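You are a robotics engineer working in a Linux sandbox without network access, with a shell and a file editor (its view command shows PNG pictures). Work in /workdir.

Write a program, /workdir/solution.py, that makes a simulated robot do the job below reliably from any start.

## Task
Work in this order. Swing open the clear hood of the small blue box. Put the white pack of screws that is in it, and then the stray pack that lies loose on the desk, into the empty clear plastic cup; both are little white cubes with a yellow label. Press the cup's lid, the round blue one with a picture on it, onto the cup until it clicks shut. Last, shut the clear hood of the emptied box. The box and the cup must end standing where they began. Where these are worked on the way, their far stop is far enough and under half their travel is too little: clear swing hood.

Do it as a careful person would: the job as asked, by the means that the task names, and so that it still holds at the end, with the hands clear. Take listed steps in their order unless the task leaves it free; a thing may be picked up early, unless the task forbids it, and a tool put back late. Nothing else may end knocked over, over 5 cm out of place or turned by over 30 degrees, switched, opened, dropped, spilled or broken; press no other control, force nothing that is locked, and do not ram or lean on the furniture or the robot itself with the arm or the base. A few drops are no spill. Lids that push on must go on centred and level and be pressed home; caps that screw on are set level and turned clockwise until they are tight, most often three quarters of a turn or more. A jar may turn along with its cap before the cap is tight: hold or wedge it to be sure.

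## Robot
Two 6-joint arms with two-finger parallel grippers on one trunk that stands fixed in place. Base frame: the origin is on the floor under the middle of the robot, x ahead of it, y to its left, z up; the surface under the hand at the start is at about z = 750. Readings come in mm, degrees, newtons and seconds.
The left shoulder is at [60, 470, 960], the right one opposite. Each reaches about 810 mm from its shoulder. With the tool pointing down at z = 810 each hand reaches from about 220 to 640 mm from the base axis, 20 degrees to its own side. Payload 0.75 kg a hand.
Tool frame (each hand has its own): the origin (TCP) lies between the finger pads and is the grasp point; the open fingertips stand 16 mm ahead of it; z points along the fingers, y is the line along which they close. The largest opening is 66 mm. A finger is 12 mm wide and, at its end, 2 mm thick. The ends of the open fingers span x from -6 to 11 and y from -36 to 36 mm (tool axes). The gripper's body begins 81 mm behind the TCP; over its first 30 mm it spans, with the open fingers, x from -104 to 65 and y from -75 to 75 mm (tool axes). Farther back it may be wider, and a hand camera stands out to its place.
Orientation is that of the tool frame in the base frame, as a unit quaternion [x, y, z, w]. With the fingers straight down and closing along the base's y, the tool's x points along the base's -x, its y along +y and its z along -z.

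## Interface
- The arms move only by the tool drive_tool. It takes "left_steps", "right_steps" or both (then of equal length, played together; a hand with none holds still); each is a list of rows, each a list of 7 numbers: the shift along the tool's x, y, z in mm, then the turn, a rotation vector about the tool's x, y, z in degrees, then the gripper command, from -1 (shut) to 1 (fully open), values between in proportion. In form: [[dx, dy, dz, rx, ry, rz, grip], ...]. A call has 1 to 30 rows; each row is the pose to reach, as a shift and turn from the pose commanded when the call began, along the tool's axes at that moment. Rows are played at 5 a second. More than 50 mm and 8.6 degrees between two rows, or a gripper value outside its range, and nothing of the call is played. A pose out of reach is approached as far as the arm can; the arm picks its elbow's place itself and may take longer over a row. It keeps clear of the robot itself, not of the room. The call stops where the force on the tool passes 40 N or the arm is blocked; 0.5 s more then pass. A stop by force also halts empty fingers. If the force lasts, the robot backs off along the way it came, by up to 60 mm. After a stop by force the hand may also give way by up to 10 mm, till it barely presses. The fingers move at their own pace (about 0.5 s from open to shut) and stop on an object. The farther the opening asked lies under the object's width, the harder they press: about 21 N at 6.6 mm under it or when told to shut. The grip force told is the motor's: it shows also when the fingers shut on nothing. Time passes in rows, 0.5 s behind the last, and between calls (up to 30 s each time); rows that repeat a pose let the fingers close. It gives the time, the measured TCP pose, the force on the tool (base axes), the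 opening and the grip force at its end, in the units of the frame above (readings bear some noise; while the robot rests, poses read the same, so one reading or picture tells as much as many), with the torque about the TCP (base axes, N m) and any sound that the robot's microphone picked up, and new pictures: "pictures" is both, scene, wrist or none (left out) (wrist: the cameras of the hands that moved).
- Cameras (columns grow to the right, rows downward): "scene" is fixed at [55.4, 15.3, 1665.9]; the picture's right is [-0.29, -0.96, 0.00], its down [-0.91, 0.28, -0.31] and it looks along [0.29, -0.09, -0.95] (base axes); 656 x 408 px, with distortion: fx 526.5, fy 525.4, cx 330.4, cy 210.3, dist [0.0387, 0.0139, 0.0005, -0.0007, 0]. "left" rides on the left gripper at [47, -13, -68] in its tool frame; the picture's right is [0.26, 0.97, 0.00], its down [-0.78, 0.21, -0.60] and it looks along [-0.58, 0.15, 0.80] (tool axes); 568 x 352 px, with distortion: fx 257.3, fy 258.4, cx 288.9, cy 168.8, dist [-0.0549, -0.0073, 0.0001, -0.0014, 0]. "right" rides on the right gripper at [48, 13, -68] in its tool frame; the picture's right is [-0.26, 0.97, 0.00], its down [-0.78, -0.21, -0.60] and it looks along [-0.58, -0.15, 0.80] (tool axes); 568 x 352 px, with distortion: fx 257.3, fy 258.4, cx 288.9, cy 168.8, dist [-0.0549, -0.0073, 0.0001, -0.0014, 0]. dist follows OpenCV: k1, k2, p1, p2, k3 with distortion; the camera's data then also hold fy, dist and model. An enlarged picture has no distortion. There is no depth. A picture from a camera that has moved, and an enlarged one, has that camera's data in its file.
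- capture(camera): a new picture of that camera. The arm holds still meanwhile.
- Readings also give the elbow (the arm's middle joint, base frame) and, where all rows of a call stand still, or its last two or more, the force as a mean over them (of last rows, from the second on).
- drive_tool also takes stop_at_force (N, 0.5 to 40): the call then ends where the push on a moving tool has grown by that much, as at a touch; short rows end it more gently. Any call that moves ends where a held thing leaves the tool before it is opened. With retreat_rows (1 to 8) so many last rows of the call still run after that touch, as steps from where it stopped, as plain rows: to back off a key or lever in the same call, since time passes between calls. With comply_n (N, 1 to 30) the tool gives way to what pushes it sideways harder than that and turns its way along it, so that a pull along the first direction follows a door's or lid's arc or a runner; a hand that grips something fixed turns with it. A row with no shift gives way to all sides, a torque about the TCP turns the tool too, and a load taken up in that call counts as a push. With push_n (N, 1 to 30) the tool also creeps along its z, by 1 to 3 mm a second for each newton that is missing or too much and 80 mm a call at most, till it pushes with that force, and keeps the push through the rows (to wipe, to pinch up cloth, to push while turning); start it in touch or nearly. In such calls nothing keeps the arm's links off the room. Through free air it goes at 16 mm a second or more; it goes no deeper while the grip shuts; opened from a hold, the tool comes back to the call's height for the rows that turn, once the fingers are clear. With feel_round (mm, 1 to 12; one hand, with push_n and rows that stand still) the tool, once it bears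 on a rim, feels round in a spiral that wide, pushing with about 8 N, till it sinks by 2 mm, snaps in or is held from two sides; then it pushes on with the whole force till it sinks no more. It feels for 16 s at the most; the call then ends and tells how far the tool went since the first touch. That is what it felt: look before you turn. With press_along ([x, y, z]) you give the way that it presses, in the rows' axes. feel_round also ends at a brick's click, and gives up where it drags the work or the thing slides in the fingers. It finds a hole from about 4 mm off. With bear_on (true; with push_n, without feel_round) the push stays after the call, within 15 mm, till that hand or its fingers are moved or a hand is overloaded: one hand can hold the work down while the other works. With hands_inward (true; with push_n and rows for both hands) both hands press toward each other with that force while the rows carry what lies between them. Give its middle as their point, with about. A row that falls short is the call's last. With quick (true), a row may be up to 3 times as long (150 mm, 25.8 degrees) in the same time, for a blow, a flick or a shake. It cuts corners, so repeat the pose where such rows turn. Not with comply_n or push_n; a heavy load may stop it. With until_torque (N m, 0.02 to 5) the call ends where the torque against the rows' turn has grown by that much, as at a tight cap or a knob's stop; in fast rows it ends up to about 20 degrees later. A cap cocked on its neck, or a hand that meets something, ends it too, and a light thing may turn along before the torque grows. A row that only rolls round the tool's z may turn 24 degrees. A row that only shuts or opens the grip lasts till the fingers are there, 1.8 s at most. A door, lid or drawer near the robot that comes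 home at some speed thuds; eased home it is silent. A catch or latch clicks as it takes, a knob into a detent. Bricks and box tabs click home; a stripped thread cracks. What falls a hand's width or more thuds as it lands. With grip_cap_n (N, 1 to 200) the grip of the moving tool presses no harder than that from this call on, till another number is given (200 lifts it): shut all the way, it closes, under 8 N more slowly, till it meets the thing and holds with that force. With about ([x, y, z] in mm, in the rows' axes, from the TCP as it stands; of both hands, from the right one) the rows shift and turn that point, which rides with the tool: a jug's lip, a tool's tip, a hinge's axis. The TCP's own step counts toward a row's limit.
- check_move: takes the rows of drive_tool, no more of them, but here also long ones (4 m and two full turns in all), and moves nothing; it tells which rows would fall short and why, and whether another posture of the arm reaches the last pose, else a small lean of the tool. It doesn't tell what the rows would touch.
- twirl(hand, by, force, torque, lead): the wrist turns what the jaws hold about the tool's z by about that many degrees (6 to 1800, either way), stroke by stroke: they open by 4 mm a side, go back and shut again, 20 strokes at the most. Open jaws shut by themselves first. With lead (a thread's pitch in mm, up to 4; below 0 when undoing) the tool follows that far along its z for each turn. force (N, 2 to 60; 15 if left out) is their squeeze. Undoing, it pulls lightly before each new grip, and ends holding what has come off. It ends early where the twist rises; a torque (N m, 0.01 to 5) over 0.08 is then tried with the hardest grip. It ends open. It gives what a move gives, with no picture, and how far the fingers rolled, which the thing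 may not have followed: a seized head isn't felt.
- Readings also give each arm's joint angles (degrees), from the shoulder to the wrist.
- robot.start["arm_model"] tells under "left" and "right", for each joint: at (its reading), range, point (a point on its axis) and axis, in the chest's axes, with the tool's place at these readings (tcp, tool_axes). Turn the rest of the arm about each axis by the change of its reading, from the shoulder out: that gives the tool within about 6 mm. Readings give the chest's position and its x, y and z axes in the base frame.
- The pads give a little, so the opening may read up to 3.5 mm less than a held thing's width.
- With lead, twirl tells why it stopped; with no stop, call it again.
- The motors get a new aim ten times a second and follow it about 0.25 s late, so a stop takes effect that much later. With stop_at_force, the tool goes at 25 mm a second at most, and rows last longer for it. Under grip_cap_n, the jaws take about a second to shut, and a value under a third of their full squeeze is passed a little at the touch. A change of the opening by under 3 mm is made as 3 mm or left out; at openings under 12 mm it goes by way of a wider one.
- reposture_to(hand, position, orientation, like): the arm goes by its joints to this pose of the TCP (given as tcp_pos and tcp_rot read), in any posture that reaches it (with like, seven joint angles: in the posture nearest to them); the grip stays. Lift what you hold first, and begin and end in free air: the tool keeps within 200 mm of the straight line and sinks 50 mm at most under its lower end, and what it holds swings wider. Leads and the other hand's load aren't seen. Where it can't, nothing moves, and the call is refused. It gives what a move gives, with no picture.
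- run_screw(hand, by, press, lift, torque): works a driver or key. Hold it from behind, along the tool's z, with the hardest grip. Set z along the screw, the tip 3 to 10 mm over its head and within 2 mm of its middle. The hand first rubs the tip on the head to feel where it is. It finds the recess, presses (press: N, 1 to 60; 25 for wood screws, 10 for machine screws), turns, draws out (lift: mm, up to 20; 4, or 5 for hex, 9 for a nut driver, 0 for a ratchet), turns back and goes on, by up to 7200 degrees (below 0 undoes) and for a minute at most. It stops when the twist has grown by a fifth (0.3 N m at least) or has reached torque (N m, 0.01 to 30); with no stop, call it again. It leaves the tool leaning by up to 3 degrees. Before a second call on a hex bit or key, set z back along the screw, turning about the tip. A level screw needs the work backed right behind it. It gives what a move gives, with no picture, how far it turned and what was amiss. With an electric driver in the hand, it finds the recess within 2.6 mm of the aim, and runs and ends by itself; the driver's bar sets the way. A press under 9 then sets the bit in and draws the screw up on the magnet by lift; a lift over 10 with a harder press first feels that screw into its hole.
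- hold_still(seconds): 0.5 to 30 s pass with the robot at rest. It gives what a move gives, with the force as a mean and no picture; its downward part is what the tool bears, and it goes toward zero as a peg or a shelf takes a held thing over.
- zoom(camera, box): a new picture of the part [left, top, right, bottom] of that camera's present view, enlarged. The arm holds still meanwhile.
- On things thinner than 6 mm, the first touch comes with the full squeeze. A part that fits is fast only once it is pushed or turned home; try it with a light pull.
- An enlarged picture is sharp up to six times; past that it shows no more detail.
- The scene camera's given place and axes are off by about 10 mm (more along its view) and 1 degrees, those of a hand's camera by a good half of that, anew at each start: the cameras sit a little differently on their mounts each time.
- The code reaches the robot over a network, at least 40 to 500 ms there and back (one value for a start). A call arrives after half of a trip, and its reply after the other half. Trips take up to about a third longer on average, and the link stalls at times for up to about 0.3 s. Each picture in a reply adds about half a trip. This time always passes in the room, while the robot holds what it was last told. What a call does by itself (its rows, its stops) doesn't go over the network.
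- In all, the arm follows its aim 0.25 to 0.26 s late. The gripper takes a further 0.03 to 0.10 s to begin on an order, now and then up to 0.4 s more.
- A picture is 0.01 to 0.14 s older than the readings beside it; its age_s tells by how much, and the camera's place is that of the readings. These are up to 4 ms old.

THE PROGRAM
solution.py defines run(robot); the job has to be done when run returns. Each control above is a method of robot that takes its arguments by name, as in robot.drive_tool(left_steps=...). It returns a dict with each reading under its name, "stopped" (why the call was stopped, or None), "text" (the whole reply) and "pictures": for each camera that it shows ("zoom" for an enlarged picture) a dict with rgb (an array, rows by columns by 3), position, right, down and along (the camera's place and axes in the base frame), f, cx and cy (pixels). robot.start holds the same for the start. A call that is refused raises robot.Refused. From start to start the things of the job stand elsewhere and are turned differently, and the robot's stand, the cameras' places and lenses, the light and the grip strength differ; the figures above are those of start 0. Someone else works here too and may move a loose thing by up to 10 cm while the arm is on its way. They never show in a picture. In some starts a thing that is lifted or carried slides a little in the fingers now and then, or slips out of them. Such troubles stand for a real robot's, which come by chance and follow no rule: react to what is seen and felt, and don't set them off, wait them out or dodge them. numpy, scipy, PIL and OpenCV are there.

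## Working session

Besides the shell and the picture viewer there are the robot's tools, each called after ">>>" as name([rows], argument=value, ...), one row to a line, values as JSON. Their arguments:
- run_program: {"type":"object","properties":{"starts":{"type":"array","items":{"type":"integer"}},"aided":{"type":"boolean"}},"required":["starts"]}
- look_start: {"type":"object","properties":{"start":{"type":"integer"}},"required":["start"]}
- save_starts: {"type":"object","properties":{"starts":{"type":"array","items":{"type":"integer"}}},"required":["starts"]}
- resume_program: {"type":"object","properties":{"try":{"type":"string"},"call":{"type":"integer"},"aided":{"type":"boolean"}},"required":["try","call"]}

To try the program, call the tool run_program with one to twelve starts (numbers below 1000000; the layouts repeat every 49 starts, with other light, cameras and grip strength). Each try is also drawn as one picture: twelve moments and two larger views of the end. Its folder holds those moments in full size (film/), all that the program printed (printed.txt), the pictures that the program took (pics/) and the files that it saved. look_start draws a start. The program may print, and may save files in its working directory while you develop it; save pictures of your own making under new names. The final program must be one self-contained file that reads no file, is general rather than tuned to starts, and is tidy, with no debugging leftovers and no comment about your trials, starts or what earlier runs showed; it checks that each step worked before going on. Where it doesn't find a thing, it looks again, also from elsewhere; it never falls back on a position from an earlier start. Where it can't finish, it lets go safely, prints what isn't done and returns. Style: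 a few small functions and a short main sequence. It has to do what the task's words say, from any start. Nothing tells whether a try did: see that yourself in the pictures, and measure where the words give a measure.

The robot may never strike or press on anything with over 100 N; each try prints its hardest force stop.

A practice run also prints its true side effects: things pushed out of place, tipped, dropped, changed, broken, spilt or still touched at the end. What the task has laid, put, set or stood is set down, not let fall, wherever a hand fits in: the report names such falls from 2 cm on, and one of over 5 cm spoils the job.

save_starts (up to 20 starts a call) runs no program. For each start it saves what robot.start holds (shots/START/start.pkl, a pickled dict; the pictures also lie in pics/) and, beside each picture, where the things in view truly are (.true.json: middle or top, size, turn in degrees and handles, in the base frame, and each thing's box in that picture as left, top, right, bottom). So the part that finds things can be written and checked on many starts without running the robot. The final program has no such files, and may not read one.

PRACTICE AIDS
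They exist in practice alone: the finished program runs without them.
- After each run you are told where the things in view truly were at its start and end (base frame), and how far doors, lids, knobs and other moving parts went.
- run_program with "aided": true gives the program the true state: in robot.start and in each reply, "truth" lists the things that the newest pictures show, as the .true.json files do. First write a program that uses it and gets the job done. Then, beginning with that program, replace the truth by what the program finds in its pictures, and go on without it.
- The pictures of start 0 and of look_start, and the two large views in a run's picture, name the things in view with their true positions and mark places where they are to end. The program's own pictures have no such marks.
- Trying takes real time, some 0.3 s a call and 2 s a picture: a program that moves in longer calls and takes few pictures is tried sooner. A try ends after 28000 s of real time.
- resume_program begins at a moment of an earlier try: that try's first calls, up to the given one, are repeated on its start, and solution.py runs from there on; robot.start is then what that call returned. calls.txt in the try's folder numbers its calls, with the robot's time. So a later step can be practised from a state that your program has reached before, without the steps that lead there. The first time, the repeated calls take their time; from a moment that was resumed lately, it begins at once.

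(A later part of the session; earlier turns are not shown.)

```bash
cd /workdir && cat src/e_job*
```

```text
# ---------------------------------------------------------------- finding things and ways to them

class Job:
    """The two hands, what each thing may look like, where it was last seen, and where it has to end."""

    def __init__(self, robot):
        self.robot, self.things, self.homes, self.misses, self.troubles = robot, {}, {}, [], 0
        self.wanted = {"box": [BOX], "lid": [LID, FALLEN], "cup": [CUP], "stray": [PACK]}
        self.first_views = None     # the scene as it was at the start
        self.untouched = True       # the box's pack has not been reached for yet
        self.left, self.right = Hand(robot, "left"), Hand(robot, "right")

    def use(self, hand):
        (self.right if hand is self.left else self.left).park()
        return hand

    def others(self, *names):
        return [thing for name, thing in self.things.items() if name not in names]

    def place(self, name, pos, kind=None):
        kind = kind or self.things[name].kind
        self.things[name] = self.things[name]._replace(kind=kind, pos=at_height(pos, kind.level))

    def see(self, hand, name, radius=20):
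        sight = hand.sight(self.things[name], radius)
        if sight is None:
            self.misses.append((name, self.things[name].pos))
        self.things[name] = must(sight, f"the {name} is not where it was")
        return sight


def scene_views(job, centres):
    overview = View(job.robot.capture(camera="scene")["pictures"]["scene"])
    return [View(job.robot.zoom(camera="scene", box=overview.window(centre, 160))["pictures"]["zoom"])
            for centre in centres]


def overlook(job, point):
    """Bring the nearer hand to where its camera has a point well in view."""
    hand = job.use(job.left if point[1] >= 0 else job.right)
    rot = attitude(hand.bearing(point))
    hand.travel(at_height(point, CRUISE + 80) + 150 * backward(rot), rot)
    return hand


def hand_views(job, centres):
    return [overlook(job, centre).look(centre, 160) for centre in centres]


def search(job, viewer):
    """The best sight of each wanted thing on the whole desk, or None if one of them does not show."""
    centres = [vec(x, y, DESK + 50) for y in (200, 0, -200, -400) for x in (290, 490)]
    views, found = viewer(job, centres), {}
    job.first_views = job.first_views or views
    for name, kinds in job.wanted.items():
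        if name in found:
            continue
        avoid, shown = [sight for other, sight in found.items() if (name, other) != ("pack", "box")], views
        if PALE in kinds and viewer is scene_views:     # much of the clutter has a pack's bare outline
            shown = [view.changes(first, job.others()) for view, first in zip(views, job.first_views)]
        elif PALE in kinds:
            kinds = [PACK]
        sights = [recognise(view, kind, centre, 145, avoid, 0.7 if viewer is scene_views else 3)
                  for view, centre in zip(shown, centres) for kind in kinds]

        def merit(sight):
            missed = sum(apart(sight.pos, pos) < 45 for missing, pos in job.misses if missing == name)
            return sight.match * 0.8 ** missed - min(apart(sight.pos, job.things.get(name, sight).pos), 100) / 800

        sight = max(sights, key=merit)
        log('survey', name, sight.kind.level, sight.pos, np.array(sorted(s.match for s in sights)[-6:]) * 100, TRUTH(job.robot, sight)) #DBG
        if sight.match < sight.kind.least:
            print(f"The {name} does not show.")
            return None
        if sight.kind is LID and "stand" in job.things and apart(sight.pos, job.things["cup"].pos) < 40:
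            name, sight = "cup", sight._replace(kind=SEALED)        # the lid lies on the cup and hides it
        found[name] = sight._replace(pos=at_height(sight.pos, sight.kind.level), rot=turn([0, 0, heading(sight.rot[:, 0])]))
    return found


def survey(job, viewer):
    """Find the things, if need be with the hands' cameras, and set their places right by a close look at the box."""
    found = must(search(job, viewer) or viewer is scene_views and search(job, hand_views), "a thing is not to be seen")
    before = job.things
    job.things = {name: thing for name, thing in before.items() if name not in job.wanted} | found
    if "stray" in found:
        job.wanted["stray"] = [PALE, TIPPED]
    shift = view_box(job).pos - found.pop("box").pos
    for name, sight in found.items():
        job.place(name, sight.pos + shift)
    if "pack" in found:     # the packs look alike; they are told apart by the one that has stayed put
        twins = job.things["pack"], job.things["stray"]
        job.things["pack"], job.things["stray"] = min(twins, twins[::-1], key=lambda pair: min(
            apart(pair[0].pos, before["pack"].pos), apart(pair[1].pos, before["stray"].pos)))
    job.see(overlook(job, job.things["cup"].pos), "cup", 60)


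def backward(rot):
    """The level direction away from where a hand's camera looks."""
    return unit(at_height(rot[:, 0], 0))


def choose(job, hand, name, places, rots, opening, slide=0):
    """The first of the roomiest attitudes in which the hand brings its fingertips to each place, clear of other things.

    It comes down wide open, and may have to slide up from so far back. After trouble it makes do with less room.
    """
    narrow, wide, ways = hull(opening) + TIP, hull(OPEN) + TIP, []
    for rot in rots:
        tcps = [place - rot @ TIP for place in places]
        overs = [hand.drawn_in(over, rot) for tcp in tcps for over in (tcp - 38 * rot[:, 2], at_height(tcp, CRUISE))]
        bodies = [tcp + back * backward(rot) + narrow @ rot.T for tcp in tcps for back in {0, slide}]
        room = clearance(np.concatenate(bodies + [over + wide @ rot.T for over in overs]), job.others(name))
        if room > 7 - 1.5 * job.troubles:
            stretched = max(hand.span(tcp, rot) for tcp in tcps) > SPAN[0]
            ways.append((-(min(room, 16) // 4), stretched, rot, tcps + overs))
    ways.sort(key=lambda way: way[:2])
    return next((rot for _, _, rot, tcps in ways if all(hand.reaches(tcp, rot) for tcp in tcps)), None)


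def attitudes(hand, point, pitches, yaws=range(0, 360, 15)):
    """Attitudes in the order of liking: upright first, and facing away from the shoulder."""
    bearing = hand.bearing(point)
    pairs = [((yaw - bearing + 180) % 360 - 180, pitch) for yaw in yaws for pitch in pitches]
    pairs.sort(key=lambda pair: abs(pair[0]) + 10 * abs(pair[1]))
    return [attitude(bearing + yaw, pitch) for yaw, pitch in pairs if abs(yaw) <= 120]


def home_in(job, hand, name, rot, distances):
    """Come down on a thing along the fingers, looking at it from each of these distances."""
    first = job.things[name].pos - distances[0] * rot[:, 2]
    wider = first + 0.4 * (distances[0] - 50) * backward(rot)        # shows more around the thing, but a load would hide it
    hand.travel(wider if not hand.load and hand.reaches(wider, rot) else first, rot)
    thing = job.see(hand, name, 55)
    for distance in distances[1:]:
        hand.move(hand.drawn_in(thing.pos - distance * rot[:, 2], rot), rot)
        thing = job.see(hand, name)
    return thing


def on_box(box, x, z, y=0):
    """A point measured from the middle of the hood's axis."""
    return box.pos + box.rot @ [x, y, HINGE + z]


def free_spots(job, name, near, room):
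    """Places on the desk before the box with this much room round them, the near and roomy ones first.

    After trouble the order is stirred, so that a bad choice is not repeated.
    """
    corner = at_height(job.things["box"].pos, DESK)
    spots = [corner + [x, y, 0] for x in range(-170, -49, 20) for y in range(-400, 1, 20)]
    rated = [(spot, clearance(spot, job.others(name))) for spot in spots]
    rated.sort(key=lambda pair: apart(pair[0], near) - 3 * min(pair[1], 85) + np.random.uniform(0, 30 * job.troubles))
    return [spot for spot, free in rated if free > room]


# ---------------------------------------------------------------- taking and setting down

SLIDE = 24.0                # how far beside a round thing the fingers come down


def close_on(job, hand, name, force):
    """Shut the fingers on a thing and note how it sits in them."""
    thing = job.things[name]
    width = hand.grip(0, force)
    must(thing.kind.width - 8 < width < thing.kind.width + 3, f"the {name} is not in the fingers")
    hand.load = Load(name, (thing.pos - hand.pos) @ hand.rot, width, -np.degrees(np.arcsin(hand.rot[2, 0])))


def release(job, hand):
    """Open the fingers and lift them, off a round thing sideways first; it is taken to stand where it was held."""
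    name, offset = hand.load[:2]
    job.place(name, hand.pos + hand.rot @ offset)
    hand.load = None
    hand.grip(min(hand.width + 16, OPEN))
    if not job.things[name].kind.square:
        hand.move(hand.pos + SLIDE * backward(hand.rot), step=5)
    hand.move(hand.pos + 40 * UP, step=8)
    hand.opening = OPEN


def way_to(job, hand, name, pitches, thing=None):
    """The attitude in which to take a thing, or one that would lie so; a pack is taken by two of its sides."""
    thing = thing or job.things[name]
    yaws = heading(thing.rot[:, 0]) + np.arange(0, 360, 90 if thing.kind.square else 15)
    tips = at_height(thing.pos, max(thing.kind.top - 11, DESK + 2))
    return choose(job, hand, name, [tips], attitudes(hand, tips, pitches, yaws),
                  min(thing.kind.width + 18, OPEN), 0 if thing.kind.square else SLIDE)


def spot_for(job, hand, kind):
    """A spot for what the hand holds where the right hand can take it from above: its pose there, and the hand's attitude."""
    name, pitch = hand.load.name, hand.load.pitch
    for most, lean, spot in product((50, 38), (0, 15), free_spots(job, name, hand.pos, 55)):
        rot = choose(job, hand, name, [spot + 10 * UP], attitudes(hand, spot, [min(pitch, most)]), OPEN)
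        if rot is not None:
            thing = Sight(kind, at_height(spot, kind.level), turn([0, 0, heading(rot[:, 1])]), (), 1)
            if way_to(job, job.right, name, [lean], thing) is not None:
                return thing, rot
    raise Trouble(f"there is no room for the {name}")


def set_down(job, hand):
    name, offset = hand.load[:2]
    kind = job.things[name].kind
    thing, rot = spot_for(job, hand, PACK if kind is BOXED else FALLEN if name == "lid" else kind)
    place = thing.pos + 2 * UP - rot @ offset
    hand.travel(place + 25 * UP, rot)
    hand.move(place, rot, 6)
    must(hand.pos[2] < place[2] + 8, f"something lies under the {name}")
    job.things[name] = thing
    release(job, hand)


def pinch(job, hand, name, rot, depth, force):
    """Take a round thing by its rim; the fingers come down beside it and slide in level.

    If it does not show from there, a second look from above has to bear out that it is still in its place.
    """
    hand.opening = OPEN
    aside, depth = SLIDE * backward(rot), min(depth, job.things[name].kind.level - DESK - 2)
    for distances in ((110, 55), (55,)):
        thing = home_in(job, hand, name, rot, distances)
        hand.move(thing.pos + aside + 8 * UP - rot @ TIP, rot)
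        hand.move(thing.pos + aside - depth * UP - rot @ TIP, rot, 6, within=1.5)
        beside = hand.sight(thing, 10)
        if beside:
            thing = job.things[name] = beside
            break
        if len(distances) > 1:
            hand.move(hand.pos + 30 * UP, rot, 8)
    hand.move(thing.pos - depth * UP - rot @ TIP, rot, 5)
    close_on(job, hand, name, force)
    return thing


# ---------------------------------------------------------------- the hood

ASTRIDE = 60.0              # the fingers' opening on the hood, so that opening them fully frees it
# The hand's leans in a twist; the arch's shape lets it open best when upright and shut best when leant back.
OPENING, SHUTTING = np.linspace(24, 8, 6), np.linspace(18, 45, 10)


def arch(angle):
    return outline(np.insert(ARCH, 1, 0, 1), 240)[:, 0] @ turn([0, angle, 0]).T


def stance(job, least):
    """How the left hand gets at the hood, one finger before it and one behind, leaning back by least or more.

    Gives a function to the tool's pose from the fingertips' place and their lean.
    """
    box = job.things["box"]
    for pitch in range(0, 21, 2):
        def pose(x, z, lean, pitch=pitch):
            rot = box.rot @ turn([0, -lean, 0]) @ attitude(-90, pitch)
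            return on_box(box, x, z) - rot @ TIP, rot

        if job.left.reaches(*pose(0, 22, least), SPAN[0] + 0.7 * pitch):
            break
    return pose


def before_box(job, thing, margin):
    """Would the left hand meet this thing while it works the hood, or reaches into the full box?"""
    box = job.things["box"]
    poses = [stance(job, SHUTTING[0])(-13, 13, SHUTTING[-1])]
    if in_box(job, "pack"):
        poses.append((on_box(box, -24, -14), box.rot @ attitude(0, 57)))
    return min(gap(pos + (hull(OPEN) + TIP) @ rot.T, thing) for pos, rot in poses) < margin


def view_box(job):
    """Look at the box from the side, where the hood's angle shows."""
    hand = job.use(job.left)
    hand.opening = OPEN
    fresh = apart(hand.pos, job.things["box"].pos) > 100
    for offset in ([-62, 0, 180], [-20, 0, 122])[not fresh:]:
        rot = job.things["box"].rot @ turn([0, -25, 0]) @ attitude(-90)
        hand.travel(on_box(job.things["box"], 0, -15) - rot @ offset, rot)
        box = job.see(hand, "box", 75 if fresh else 30)
    return box


def twist_hood(job, leans, pushes):
    """Set the fingers astride the hood, slide the box home, and turn the hood past its catch, bearing down ever harder."""
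    hand, box, place = job.left, job.things["box"], stance(job, min(leans))
    points = arch(box.extra[0] + leans[0])
    level = max(z for z in np.arange(0, 35, 0.5) if np.ptp(points[points[:, 2] > z, 0]) > ASTRIDE)
    chord = points[points[:, 2] > level, 0]

    def pose(lean, above=0, shift=0):
        x, _, z = turn([0, -lean, 0]) @ [(chord.min() + chord.max()) / 2, 0, level + above]
        pos, rot = place(x, z, lean)
        return pos + shift, rot

    hand.opening = ASTRIDE
    hand.move(*pose(leans[0], 55))
    hand.move(*pose(leans[0], 5), 8)
    hand.follow([pose(leans[0])] * 2, 10)
    log('touch', leans[0], hand.pos - pose(leans[0])[0], hand.width, vec(*hand.reply['left_contact_force'])) #DBG
    must(abs(hand.pos[2] - pose(leans[0])[0][2]) < 8, "the hood is not between the fingers")
    way = job.homes.setdefault("box", box.pos) - box.pos
    hand.follow([pose(leans[0], 0, part * way) for part in easing(np.linalg.norm(way) / 4)], 13)
    job.place("box", box.pos + way)
    with suppress(Trouble):     # a catch that gives can stop the arm; the next look tells what came of it
        for lean, push in zip(leans, np.minimum(pushes[0] + 2.5 * np.arange(len(leans)), pushes[1])):
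            hand.follow([pose(lean, 0, way)], push)
            log('twist', lean, push, hand.pos - pose(lean, 0, way)[0], hand.width, vec(*hand.reply['left_contact_force']), STATE(job.robot)[:1]) #DBG
< truncated lines 313-330 >
...bove):
        x, _, z = turn([0, angle, 0]) @ UP * (radius + above)
        return place(x, z, 25)

    hand.opening = 0
    hand.move(*pose(first, 35))
    hand.move(*pose(first, 4), 7)
    hand.follow([pose(angle, -5) for angle in np.r_[first, np.linspace(first, last, 15)]], 0)
    log('roll', last, hand.pos - pose(last, 0)[0], vec(*hand.reply['left_contact_force']), STATE(job.robot)[:1]) #DBG
    hand.move(*pose(last, 8), 6)
    hand.move(at_height(hand.pos, DESK + 135))


def open_hood(job):
    bring_cup(job)
    pushes, at_stop = iter([(14, 22), (18, 26), (22, 28), (22, 30)]), False
    for _ in range(10):
        angle = view_box(job).extra[0]
        if at_stop and angle > HOOD_TRAVEL - 7:
            return
        at_stop = angle > HOOD_TRAVEL - 25
        if angle < 9:
            twist_hood(job, OPENING, must(next(pushes, None), "the hood's catch does not give"))
        else:
            roll_hood(job, 6, 6 + min(45, HOOD_TRAVEL + 10 - angle))
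    raise Trouble("the hood does not open")


def shut_hood(job):
    if before_box(job, job.things["cup"], 10):
        bring_cup(job)
    pushes = iter([(17, 33), (23, 36), (23, 38)])
    for _ in range(10):
        angle = view_box(job).extra[0]
        job.left.clicked &= angle < 8
        if job.left.clicked and apart(job.things["box"].pos, job.homes["box"]) < 15:
            return
        if angle > 12:
            roll_hood(job, -8, -8 - min(45, angle + 3))
        else:
            twist_hood(job, SHUTTING, must(next(pushes, None), "the hood's catch does not take"))
    raise Trouble("the hood does not shut")


# ---------------------------------------------------------------- the packs

ANY_PITCH = (0, 15, -15, 22, -22, 30, -30, 40, -40, 50, -50)


def in_box(job, name):
    """Is a pack in the box, or so close before it that it has to be taken from the front?"""
    if name not in job.things:
        return job.untouched
    x, y, _ = (job.things[name].pos - job.things["box"].pos) @ job.things["box"].rot
    return -75 < x < 35 and abs(y) < 35


def aim_at_label(hand, pack):
    """How far a pack is from where it was thought to be, by its label as the hand sees it on its way in."""
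    view = hand.look(pack.pos - 10 * UP, 45)
    label = max((snap(view, label_model, pack.pos + pack.rot @ [0, y, z], pack.rot, [1.5, 6, 3, 2, 2, 2], 14)
                 for y, z in product((-10, -5, 0, 5, 10), (-4, 0, 4))), key=lambda sight: sight.match)
    log('label', label.pos - pack.pos, turn_of(label.rot @ pack.rot.T), label.match) #DBG
    return label.pos - pack.pos if label.match > 0.5 else np.zeros(3)


def draw_out(job, hand, name):
    """Reach in under the open hood, over the tray's rim, and draw the pack out."""
    box = home_in(job, hand, "box", job.things["box"].rot @ attitude(0, 30), (150, 105))
    if job.things.setdefault(name, box).kind is not TIPPED:
        job.place(name, job.things[name].pos, BOXED)
    job.wanted[name], job.untouched = [PALE, TIPPED], False
    pack, box = job.see(hand, name, 25), box._replace(pos=hand.recall(BOX))
    x, y, _ = (pack.pos - box.pos) @ box.rot
    log('pack in box', x, y, heading(box.rot.T @ pack.rot[:, 0])) #DBG
    rot = box.rot @ attitude(0, 57)
    grasp = on_box(box, min(x - 2, -6), -23, y) - rot @ [0, 0, 16]
    hand.opening = 40
    hand.move(grasp - 75 * rot[:, 2], rot)
    hand.move(grasp - 35 * rot[:, 2], rot)
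    shift = aim_at_label(hand, pack)
    grasp, job.things[name] = grasp + shift, pack._replace(pos=pack.pos + shift)
    hand.move(grasp - 27 * rot[:, 2], rot, 6, within=1.2)
    hand.move(grasp, rot, 6)
    close_on(job, hand, name, 16)
    hand.move(grasp - 60 * rot[:, 2] + 2 * UP, rot, 6)
    hand.move(hand.pos + 70 * UP, box.rot @ attitude(0, 45))


def unbox(job, name):
    """Take a pack from the box's front with the left hand, and set it on the desk for the right one."""
    if job.things["box"].extra[0] < HOOD_TRAVEL - 7:
        open_hood(job)
    bring_cup(job)
    hand, box = job.use(job.left), job.things["box"]
    if apart(job.things.get(name, box).pos, box.pos) < 40:
        draw_out(job, hand, name)
    else:
        take_pack(job, hand, name, box.rot @ attitude(0, 30))
    set_down(job, hand)


def take_pack(job, hand, name, rot):
    job.use(hand)
    hand.opening = OPEN
    pack = home_in(job, hand, name, rot, (160, 90, 45))
    rot = turn([0, 0, (heading(pack.rot[:, 0]) - heading(rot[:, 1]) + 45) % 90 - 45]) @ rot
    grasp = at_height(pack.pos, pack.kind.top - 11) - rot @ TIP
    hand.opening = 44
    hand.move(grasp - 20 * rot[:, 2], rot, within=1.5)
    hand.move(grasp, rot, 6)
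    close_on(job, hand, name, 16)
    hand.move(grasp - 45 * rot[:, 2] + 5 * UP, rot, 8)


def move_pack(job, name):
    """Fetch a pack from where it lies awkwardly to a free spot."""
    for hand in (job.right, job.left):
        rot = way_to(job, hand, name, ANY_PITCH)
        if rot is not None:
            take_pack(job, hand, name, rot)
            return set_down(job, hand)


def shows_in_cup(job, hand, name):
    """Does a look into the cup bear out that this pack lies in it? The second pack covers the first."""
    cup = job.things["cup"] = hand.sight(job.things["cup"], 35) or job.things["cup"]
    view = hand.look(cup.pos - 35 * UP, 45)
    first, second = (recognise(view, kind, cup.pos, 8, lean=8).match for kind in STACKED)
    log('incup', first, second, STATE(job.robot)) #DBG
    return max(first, second) > PALE.least and (name == "pack" or second > first - 0.05)


def lower_into_cup(job, hand, rot):
    """Let the held pack go inside the cup's mouth, as deep as the fingers fit."""
    cup = home_in(job, hand, "cup", rot, (105, 55))
    hand.move(cup.pos + 20 * UP - rot @ TIP, rot, within=1.5)
    hand.move(cup.pos - 4 * UP - rot @ TIP, rot, 6)
    hand.load = None
    hand.grip(hand.width + 7)
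    hand.move(cup.pos + 30 * UP - rot @ TIP, rot, 8)


def put_in_cup(job, name):
    if in_box(job, name):
        unbox(job, name)
    bring_cup(job)
    hand = job.right
    if way_to(job, hand, name, ANY_PITCH[:3]) is None:
        move_pack(job, name)
    take_pack(job, hand, name, must(way_to(job, hand, name, ANY_PITCH[:3]), f"there is no way to the {name}"))
    rot = over_cup(job)
    with suppress(Slip):        # it may have fallen into the cup all the same
        lower_into_cup(job, hand, rot)
    hand.opening = OPEN
    hand.travel(job.things["cup"].pos + 62 * UP + 35 * backward(rot), rot)
    must(shows_in_cup(job, hand, name), f"the {name} is not in the cup")
    del job.things[name], job.wanted[name]


# ---------------------------------------------------------------- the cup and its lid

def over_cup(job):
    return must(way_to(job, job.right, "cup", (0, 10)), "there is no way to the cup")


def way_for_cup(job, start, end):
    """The hand that can carry the cup low from one spot to another, and its attitude for that."""
    way = np.linspace(at_height(start, DESK), at_height(end, DESK), 13)
    if clearance(way[2:-2], job.others("cup")) > job.things["cup"].kind.radius:
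        for pitch, hand in product((0, 10, 20, 30), (job.right, job.left)):
            rot = choose(job, hand, "cup", way[::6] + 80 * UP, attitudes(hand, start, [pitch]), OPEN, SLIDE)
            if rot is not None:
                return end, hand, rot
    return None


def route_for_cup(job, spots):
    """The legs by which the cup gets to one of these spots: straight, or else with a stop between."""
    start = job.things["cup"].pos
    routes = [[spot] for spot in spots]
    routes += [[stop, spot] for spot in spots[:2] for stop in free_spots(job, "cup", (start + spot) / 2, 55)[:25]]
    legs = ([way_for_cup(job, *ends) for ends in zip([start] + route, route)] for route in routes)
    return must(next(filter(all, legs), None), "there is no way for the cup")


def carry_cup(job, spot, hand, rot):
    cup = pinch(job, job.use(hand), "cup", rot, 10, 8)
    job.homes.setdefault("cup", cup.pos)
    start, place = hand.pos, hand.pos + at_height(spot - cup.pos, 0)
    hand.move(start + 15 * UP, rot, 5)
    hand.move(place + 15 * UP, rot, 10)
    hand.move(place, rot, 4)
    release(job, hand)
    must(apart(home_in(job, hand, "cup", rot, [55]).pos, spot) < 15, "the cup is not where it was set")


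def suits_cup(job, spot, pitches, margin):
    """On this spot, could the right hand get at the cup, and would it leave the box and the stray pack free?"""
    def stray_free():
        return any(way_to(trial, hand, "stray", ANY_PITCH) is not None for hand in (job.right, job.left))

    trial = copy(job)
    trial.things = dict(job.things)
    trial.place("cup", spot)
    if before_box(job, trial.things["cup"], margin) or way_to(trial, job.right, "cup", pitches) is None:
        return False
    if "stray" not in job.things or stray_free():
        return True
    del trial.things["cup"]
    return not stray_free()


def bring_cup(job):
    """Stand the cup where it suits, with some play, unless it does so where it is."""
    cup, play = job.things["cup"], (vec(6, 10, 0), vec(-8, -4, 0), vec(5, -8, 0))
    if not suits_cup(job, cup.pos, (0, 10), 14):
        spots = (spot for spot in free_spots(job, "cup", cup.pos, 65)
                 if all(suits_cup(job, spot + shift, [0], 20) for shift in play))
        for leg in route_for_cup(job, list(islice(spots, 6))):
            carry_cup(job, *leg)


def return_cup(job, early=False):
    """Stand the cup where it began; early, only if it leaves the way to the hood free there."""
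    cup = job.things["cup"]
    home = job.homes.get("cup", cup.pos)
    if apart(home, cup.pos) > 10 and not (early and before_box(job, cup._replace(pos=home), 24)):
        for leg in route_for_cup(job, [home]):
            carry_cup(job, *leg)


def lay_lid(job):
    """Take the lid and lay it on the cup, centred and level."""
    bring_cup(job)
    hand = job.use(job.right)
    hand.clicked = False
    ways = ([way_to(job, hand, name, [pitch]) for name in ("lid", "cup")] for pitch in (0, 10, 20, 30))
    rot, above = must(next((way for way in ways if way[0] is not None and way[1] is not None), None), "there is no way for the lid")
    cup = home_in(job, hand, "cup", above, (90, 35))
    lid = pinch(job, hand, "lid", rot, 9, 16)
    if lid.kind is LID:
        job.things["stand"] = lid._replace(kind=STAND)
    hand.move(hand.pos + 30 * UP, rot, 6)
    cup = cup._replace(pos=hand.recall(CUP))
    hand.travel(cup.pos + 45 * UP, above)
    middle = hand.pos + hand.rot @ hand.load.offset
    held = snap(hand.look(middle, 45), lid_model, middle, hand.rot @ rot.T, [3, 3, 3, 5, 5, .01], 12)
    log('held', (held.pos - hand.pos) @ hand.rot, hand.load.offset, turn_of(held.rot), held.match) #DBG
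    must(held.match > LID.least, "the lid has shifted in the fingers")
    rot = turn(np.degrees(np.cross(above @ hand.rot.T @ held.rot[:, 2], UP))) @ above
    seat = at_height(cup.pos, SEALED.level + 1.5) - rot @ hand.rot.T @ (held.pos - hand.pos)
    hand.move(seat + 12 * UP, rot, 6, within=1)
    hand.move(seat, rot, 3)
    hand.follow([(seat, rot)] * 2, 7)
    log('probe', hand.pos - seat, vec(*hand.reply['right_contact_force'])) #DBG
    must(hand.pos[2] > seat[2] - 6, "the cup is not under the lid")
    hand.follow([(seat, rot)] * 2, 1)
    log('lid', hand.pos - seat, vec(*hand.reply['right_contact_force']), hand.width, STATE(job.robot)) #DBG
    release(job, hand)
    del job.things["lid"]
    job.place("cup", cup.pos, SEALED)


def take_lid_off(job):
    """Take a lid that lies badly on the cup and set it on the desk."""
    hand, rot = job.use(job.right), over_cup(job)
    job.things["lid"] = job.things["cup"]
    job.place("cup", pinch(job, hand, "lid", rot, 9, 16).pos, CUP)
    hand.move(hand.pos + 30 * UP, rot, 6)
    set_down(job, hand)


def press_lid(job):
    """Press on the middle of the lid with the fingertips, harder and harder, till it clicks."""
    hand, rot = job.use(job.right), over_cup(job)
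    touch = home_in(job, hand, "cup", rot, [50]).pos - rot @ TIP
    hand.opening = 30
    hand.move(touch + 15 * UP, rot, within=1.5)
    hand.move(touch + 3 * UP, rot, 4)
    for push in (4, 8, 12, 16, 19, 22, 25, 27, 29, 31):
        hand.follow([(touch, rot)] * 2, push)
        log('press', push, hand.pos - touch, vec(*hand.reply['right_contact_force']), STATE(job.robot)[-2:]) #DBG
        if hand.clicked:
            break
    hand.follow([(touch, rot)] * 2, 4)
    hand.move(touch + 40 * UP, rot, 8)
    hand.opening = OPEN


def shut_cup(job):
    hand = job.right
    if job.things["cup"].kind is SEALED and not hand.clicked:
        take_lid_off(job)
    if job.things["cup"].kind is CUP:
        lay_lid(job)
        if not hand.clicked:
            press_lid(job)
    must(hand.clicked, "the lid does not click")
    job.wanted = {"box": [BOX], "cup": [SEALED]}
    home_in(job, hand, "cup", over_cup(job), [50])


# ---------------------------------------------------------------- the job

def let_go(job, hand):
    """Set down what a hand still holds, and take the hand away."""
    if hand.load and hand.load.name == "cup":
        hand.move(at_height(hand.pos, job.things["cup"].kind.level - (hand.rot @ hand.load.offset)[2]), step=4)
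        release(job, hand)
    if not hand.load and hand.opening == 0 and hand.width > 2:
        hand.grip(min(hand.width + 10, OPEN))
    if hand.pos[2] < CRUISE - 30:
        with suppress(Trouble):
            hand.move(hand.pos - 60 * hand.rot[:, 2], step=8)
    if hand.load:
        set_down(job, hand)
    hand.opening = OPEN
    hand.park()


def attempt(job, step):
    """Do a step; after trouble clear the hands, find the things anew, by turns with other cameras, and try again."""
    job.troubles = 0
    for viewer in (None if job.things else scene_views, scene_views, scene_views, hand_views, scene_views, hand_views):
        try:
            if viewer:
                let_go(job, job.left)
                let_go(job, job.right)
                survey(job, viewer)
            step(job)
            return True
        except (Trouble, job.robot.Refused) as trouble:
            print("Trouble:", trouble)
            job.troubles += 1
            log('TROUBLE', trouble, STATE(job.robot)) #DBG
    return False


def run(robot):
    job = Job(robot)
    steps = [("open the hood", open_hood),
             ("put the box's pack into the cup", lambda job: put_in_cup(job, "pack")),
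             ("put the stray pack into the cup", lambda job: put_in_cup(job, "stray")),
             ("press the lid onto the cup", shut_cup),
             ("bring the cup back", lambda job: return_cup(job, early=True)),
             ("shut the hood", shut_hood),
             ("leave the cup where it began", return_cup)]
    while steps and attempt(job, steps[0][1]):
        steps.pop(0)
    for hand in (job.left, job.right):
        with suppress(Trouble, robot.Refused):
            let_go(job, hand)
    print("Not done: " + ", ".join(words for words, _ in steps) if steps else "Done.")
```

```bash
cd /workdir && sed -n 308,335p src/e_job.py; cat src/0_head.py src/a_arm.py
```

```text
    job.place("box", box.pos + way)
    with suppress(Trouble):     # a catch that gives can stop the arm; the next look tells what came of it
        for lean, push in zip(leans, np.minimum(pushes[0] + 2.5 * np.arange(len(leans)), pushes[1])):
            hand.follow([pose(lean, 0, way)], push)
            log('twist', lean, push, hand.pos - pose(lean, 0, way)[0], hand.width, vec(*hand.reply['left_contact_force']), STATE(job.robot)[:1]) #DBG
            if hand.clicked and leans is SHUTTING:
                break
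            if hand.width > OPEN - 3:
                hand.opening = ASTRIDE - 3
    hand.follow([(hand.pos, hand.rot)] * 2, 0)      # fingers that open under load would wedge on the hood
    log('eased', hand.width, STATE(job.robot)[:1]) #DBG
    hand.grip(OPEN)
    log('freed', hand.width, STATE(job.robot)[:1]) #DBG
    hand.move(hand.pos - 50 * hand.rot[:, 2], step=8)


def roll_hood(job, first, last):
    """Take the loose hood along with the shut fingertips, from one angle off the upright to another."""
    hand, place = job.left, stance(job, 18)
    points = arch(job.things["box"].extra[0])
    radius = np.interp(first, np.degrees(np.arctan2(points[:, 0], points[:, 2])), np.linalg.norm(points, axis=1))

    def pose(angle, above):
        x, _, z = turn([0, angle, 0]) @ UP * (radius + above)
        return place(x, z, 25)

    hand.opening = 0
    hand.move(*pose(first, 35))
"""Open the box's hood, put both packs of screws into the cup, press the lid on, and shut the hood.

Things are found by fitting their outlines to the pictures: roughly in the scene camera, then closely
in the camera of the hand that works on them. The left hand works the hood and empties the box, the
right one fills and shuts the cup. A cup that stands in the way is set aside and brought back.
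"""
import re
from collections import namedtuple
from contextlib import suppress
from copy import copy
from itertools import islice, product

import cv2
import numpy as np
from scipy.ndimage import gaussian_filter
from scipy.optimize import least_squares
from scipy.spatial.transform import Rotation

DESK = 750.0
MOUNT = (173.0, 839.0)      # front and top of the stand that the arms are fixed to, and keep clear of
CRUISE = DESK + 180         # height of the TCP on its way over the things
UP = np.array([0.0, 0.0, 1.0])
TIP = np.array([3.2, 0.0, 16.0])    # between the fingertips, in the tool's axes
OPEN = 66.0
SPAN = (565.0, 585.0)       # from shoulder to wrist: at ease, and at the most
JOINTS = [0, 1, 3, 4, 5, 6]
# Degrees by which each joint trails its command, going up and going down.
FRICTION = {1: np.array([.12, .6, .45, .15, .15, .15]), -1: -np.array([.12, 1.35, .45, .15, .25, .15])}
PLAY = np.array([0.8, 0.7, 1.0, 2.2, 1.8, 3.5])     # degrees by which the joints may be off their readings
STIFFNESS = 80.0            # of a joint: N mm of work per degree, for each degree that it is held back


class Trouble(Exception):
    """A step could not be done."""


class Slip(Trouble):
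    """A thing has left the fingers."""


def must(value, complaint):
    if value is None or np.isscalar(value) and not value:
        raise Trouble(complaint)
    return value


def vec(*values):
    return np.array(values, float)


def unit(v):
    return v / np.linalg.norm(v, axis=-1, keepdims=True)


def apart(a, b):
    """Distance seen from above."""
    return np.linalg.norm(np.asarray(a)[..., :2] - np.asarray(b)[..., :2], axis=-1)


def at_height(point, z):
    return vec(point[0], point[1], z)


def heading(direction):
    return np.degrees(np.arctan2(direction[1], direction[0]))


def turn(rotvec):
    return cv2.Rodrigues(np.radians(vec(*rotvec)))[0]


def turn_of(matrix):
    return Rotation.from_matrix(matrix).as_rotvec(degrees=True)


def attitude(yaw, pitch=0.0):
    """Tool axes with the camera looking toward yaw and the fingers down, then leant that way by pitch."""
    return turn([0, 0, yaw]) @ turn([0, -pitch, 0]) @ np.diag([-1.0, 1, -1])


def easing(steps):
    """Parts of a way, none longer than one of so many steps, slowing toward the end."""
    return 1 - np.linspace(1, 0, int(1.3 * steps) + 2)[1:] ** 1.3


# ---------------------------------------------------------------- arms

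class Arm:
    """Moves one soft arm, leading each joint by its friction.

    reading and aim are poses as the motors know them. The joints are truly off by offsets,
    which gives the tool's true pose, pos and rot.
    """

    def __init__(self, robot, side):
        self.robot, self.side = robot, side
        self.model = robot.start["arm_model"][side]
        self.chest = vec(*robot.start["chest position"])
        self.shoulder = self.chest + self.model["point"][1]
        self.wrist = np.array(self.model["tool_axes"]) @ (vec(*self.model["point"][5]) - self.model["tcp"])
        self.lead, self.offsets = dict(FRICTION), np.zeros(6)
        self.opening, self.load, self.clicked = OPEN, None, False
        self.read(robot.start)
        self.aim = self.reading

    def read(self, reply):
        self.reply, self.width = reply, reply[self.side + "_width"]
        self.reading = vec(*reply[self.side + "_tcp_pos"]), Rotation.from_quat(reply[self.side + "_tcp_rot"]).as_matrix()
        self.joints = self.inverse(*self.reading, vec(*reply[self.side + "_joint angles"])[JOINTS])[0]
        self.clicked |= bool(re.search("heard:.*(click|snap)", reply["text"]))
        self.locate()

    def locate(self):
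        self.pos, self.rot, self.jacobian = self.forward(self.joints + self.offsets)

    def forward(self, joints):
        """Tool pose and Jacobian (mm and degrees per degree) at these joint angles."""
        rot, shift, axes, points = np.eye(3), self.chest, [], []
        for j, angle in zip(JOINTS, joints):
            axis, point = unit(vec(*self.model["axis"][j])), vec(*self.model["point"][j])
            axes.append(rot @ axis)
            points.append(rot @ point + shift)
            step = turn(axis * (angle - self.model["at"][j]))
            shift, rot = shift + rot @ (point - step @ point), rot @ step
        pos = rot @ self.model["tcp"] + shift
        jacobian = np.c_[np.radians(np.cross(axes, pos - points)), axes].T
        return pos, rot @ np.transpose(self.model["tool_axes"]), jacobian

    def inverse(self, pos, rot, joints=None):
        """Joint angles for a pose, the Jacobian there, and by how much they miss it."""
        joints = vec(*self.model["at"])[JOINTS] if joints is None else joints
        for _ in range(40):
            now, axes, jacobian = self.forward(joints)
            miss = np.r_[pos - now, turn_of(rot @ axes.T)]
            if np.linalg.norm(miss) < 0.02:
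                break
            step = np.linalg.solve(jacobian.T @ jacobian + 1e-3 * np.eye(6), jacobian.T @ miss)
            joints = np.clip(joints + step / max(1, np.abs(step).max() / 15),
                             *np.array(self.model["range"])[JOINTS].T)
        return joints, jacobian, np.linalg.norm(miss)

    def span(self, pos, rot):
        return np.linalg.norm(pos + rot @ self.wrist - self.shoulder)

    def reaches(self, pos, rot, span=SPAN[-1]):
        """Is the pose within reach, with the elbow and the wrist well bent?"""
        if self.span(pos, rot) > span:
            return False
        joints, _, miss = self.inverse(pos, rot)
        return miss < 0.5 and 20 < joints[4] < 118 and abs(joints[5]) < 166

    def drawn_in(self, pos, rot):
        """A place brought toward the shoulder till the arm is at ease; stretched, it reads false forces."""
        arm = pos + rot @ self.wrist - self.shoulder
        excess = np.linalg.norm(arm[:2]) - np.sqrt(SPAN[0] ** 2 - arm[2] ** 2)
        return pos - max(excess, 0) * unit(at_height(arm, 0))

    def bearing(self, point):
        return heading(point - self.shoulder)

    def send(self, poses, **options):
        """Command these poses, with one more wherever two lie too far apart for a row."""
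        steps = []
        for (before, axes), (pos, rot) in zip([self.aim] + poses, poses):
            twist = turn_of(rot @ axes.T)
            if np.linalg.norm(pos - before) > 48 or np.linalg.norm(twist) > 8.3:
                steps.append(((before + pos) / 2, turn(twist / 2) @ axes))
            steps.append((pos, rot))
        for first in range(0, len(steps), 30):
            part, (pos, rot) = steps[first:first + 30], self.aim
            rows = [[*(rot.T @ (p - pos)), *turn_of(rot.T @ r), self.opening / 33 - 1] for p, r in part]
            self.read(self.robot.drive_tool(**{self.side + "_steps": np.array(rows).tolist()}, **options))
            self.aim = part[-1]
            stop = self.reply["stopped"] or "out of reach" in self.reply["text"] and "out of reach"
            if stop:
                self.aim = self.reading
            if self.load and self.width < self.load.width - 8:
                name, self.load = self.load.name, None
                raise Slip(f"the {name} has slipped from the fingers")
            if stop:
                must("left the tool" in stop, f"the {self.side} arm was stopped: {stop}")
                return self.send(steps[first + int(re.search(r"\d+", stop)[0]):], **options)

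    def lag(self):
        """How far each joint trails its command."""
        return self.inverse(*self.aim, self.joints)[0] - self.joints

    def follow(self, poses, push=None, **options):
        """Pass through the poses, bearing down with push newtons; in free air, learn the joints' friction."""
        joints = mark = self.joints + self.offsets
        lead, run, commands = np.clip(self.lag(), -2.5, 2.5), np.zeros(6), []
        for pos, rot in poses:
            joints, jacobian, miss = self.inverse(pos, rot, joints)
            must(miss < 10, f"the {self.side} arm does not reach that far")
            change = np.where(np.abs(joints - mark) > 0.06, joints - mark, 0)
            run, mark = np.where(run * change < 0, change, run + change), mark + change
            strain = -(push or 0) * jacobian[2] / STIFFNESS
            if push is not None:
                lead = np.where(run == 0, 0, lead)
            for way in (1, -1):
                lead = np.where(np.where(change == 0, strain, change) * way > 0.05, self.lead[way], lead)
            commands.append(self.forward(joints - self.offsets + lead + strain)[:2])
        self.send(commands + commands[-1:], **options)
        if push is None:
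            for way in (1, -1):
                lag = np.clip(self.lag(), FRICTION[way] - 0.6, FRICTION[way] + 0.6)
                self.lead[way] = np.where(run * way > 0, 0.4 * self.lead[way] + 0.6 * lag, self.lead[way])

    def swing(self, pos, rot, **options):
        """Go to a pose with all joints turning evenly, which keeps the whole way within reach."""
        start, poses = self.joints + self.offsets, []
        change = self.inverse(pos, rot)[0] - start
        for part in easing(max(np.linalg.norm(change) / 5.5, np.linalg.norm(pos - self.pos) / 30)):
            point, axes, _ = self.forward(start + part * change)
            poses.append((at_height(point, max(point[2], min(self.pos[2], pos[2]) - 5)), axes))
        self.follow(poses, **options)
        log(self.side, 'swing', pos, 'err', self.pos - pos, 'low', min(p[2] for p, _ in poses)) #DBG

    def move(self, pos, rot=None, step=20, within=np.inf):
        """Go straight to a pose, and correct till the reading is within so many mm of it."""
        rot = self.rot if rot is None else rot
        for _ in range(4):
            shift, twist = pos - self.pos, turn_of(rot @ self.rot.T)
            parts = easing(max(np.linalg.norm(shift) / step, np.linalg.norm(twist) / 5))
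            self.follow([(self.pos + shift * part, turn(twist * part) @ self.rot) for part in parts])
            log(self.side, 'move', pos, 'err', self.pos - pos, turn_of(self.rot @ rot.T), 'F', vec(*self.reply[self.side + '_contact_force']), 'w', self.width) #DBG
            if np.linalg.norm(self.pos - pos) < within:
                break

    def grip(self, opening, force=200):
        self.opening = opening
        self.send([self.aim] * (4 if force == 200 else 9), grip_cap_n=force)
        log(self.side, 'grip', opening, force, '->', self.width, self.reply[self.side + '_gripper_force']) #DBG
        return self.width
```

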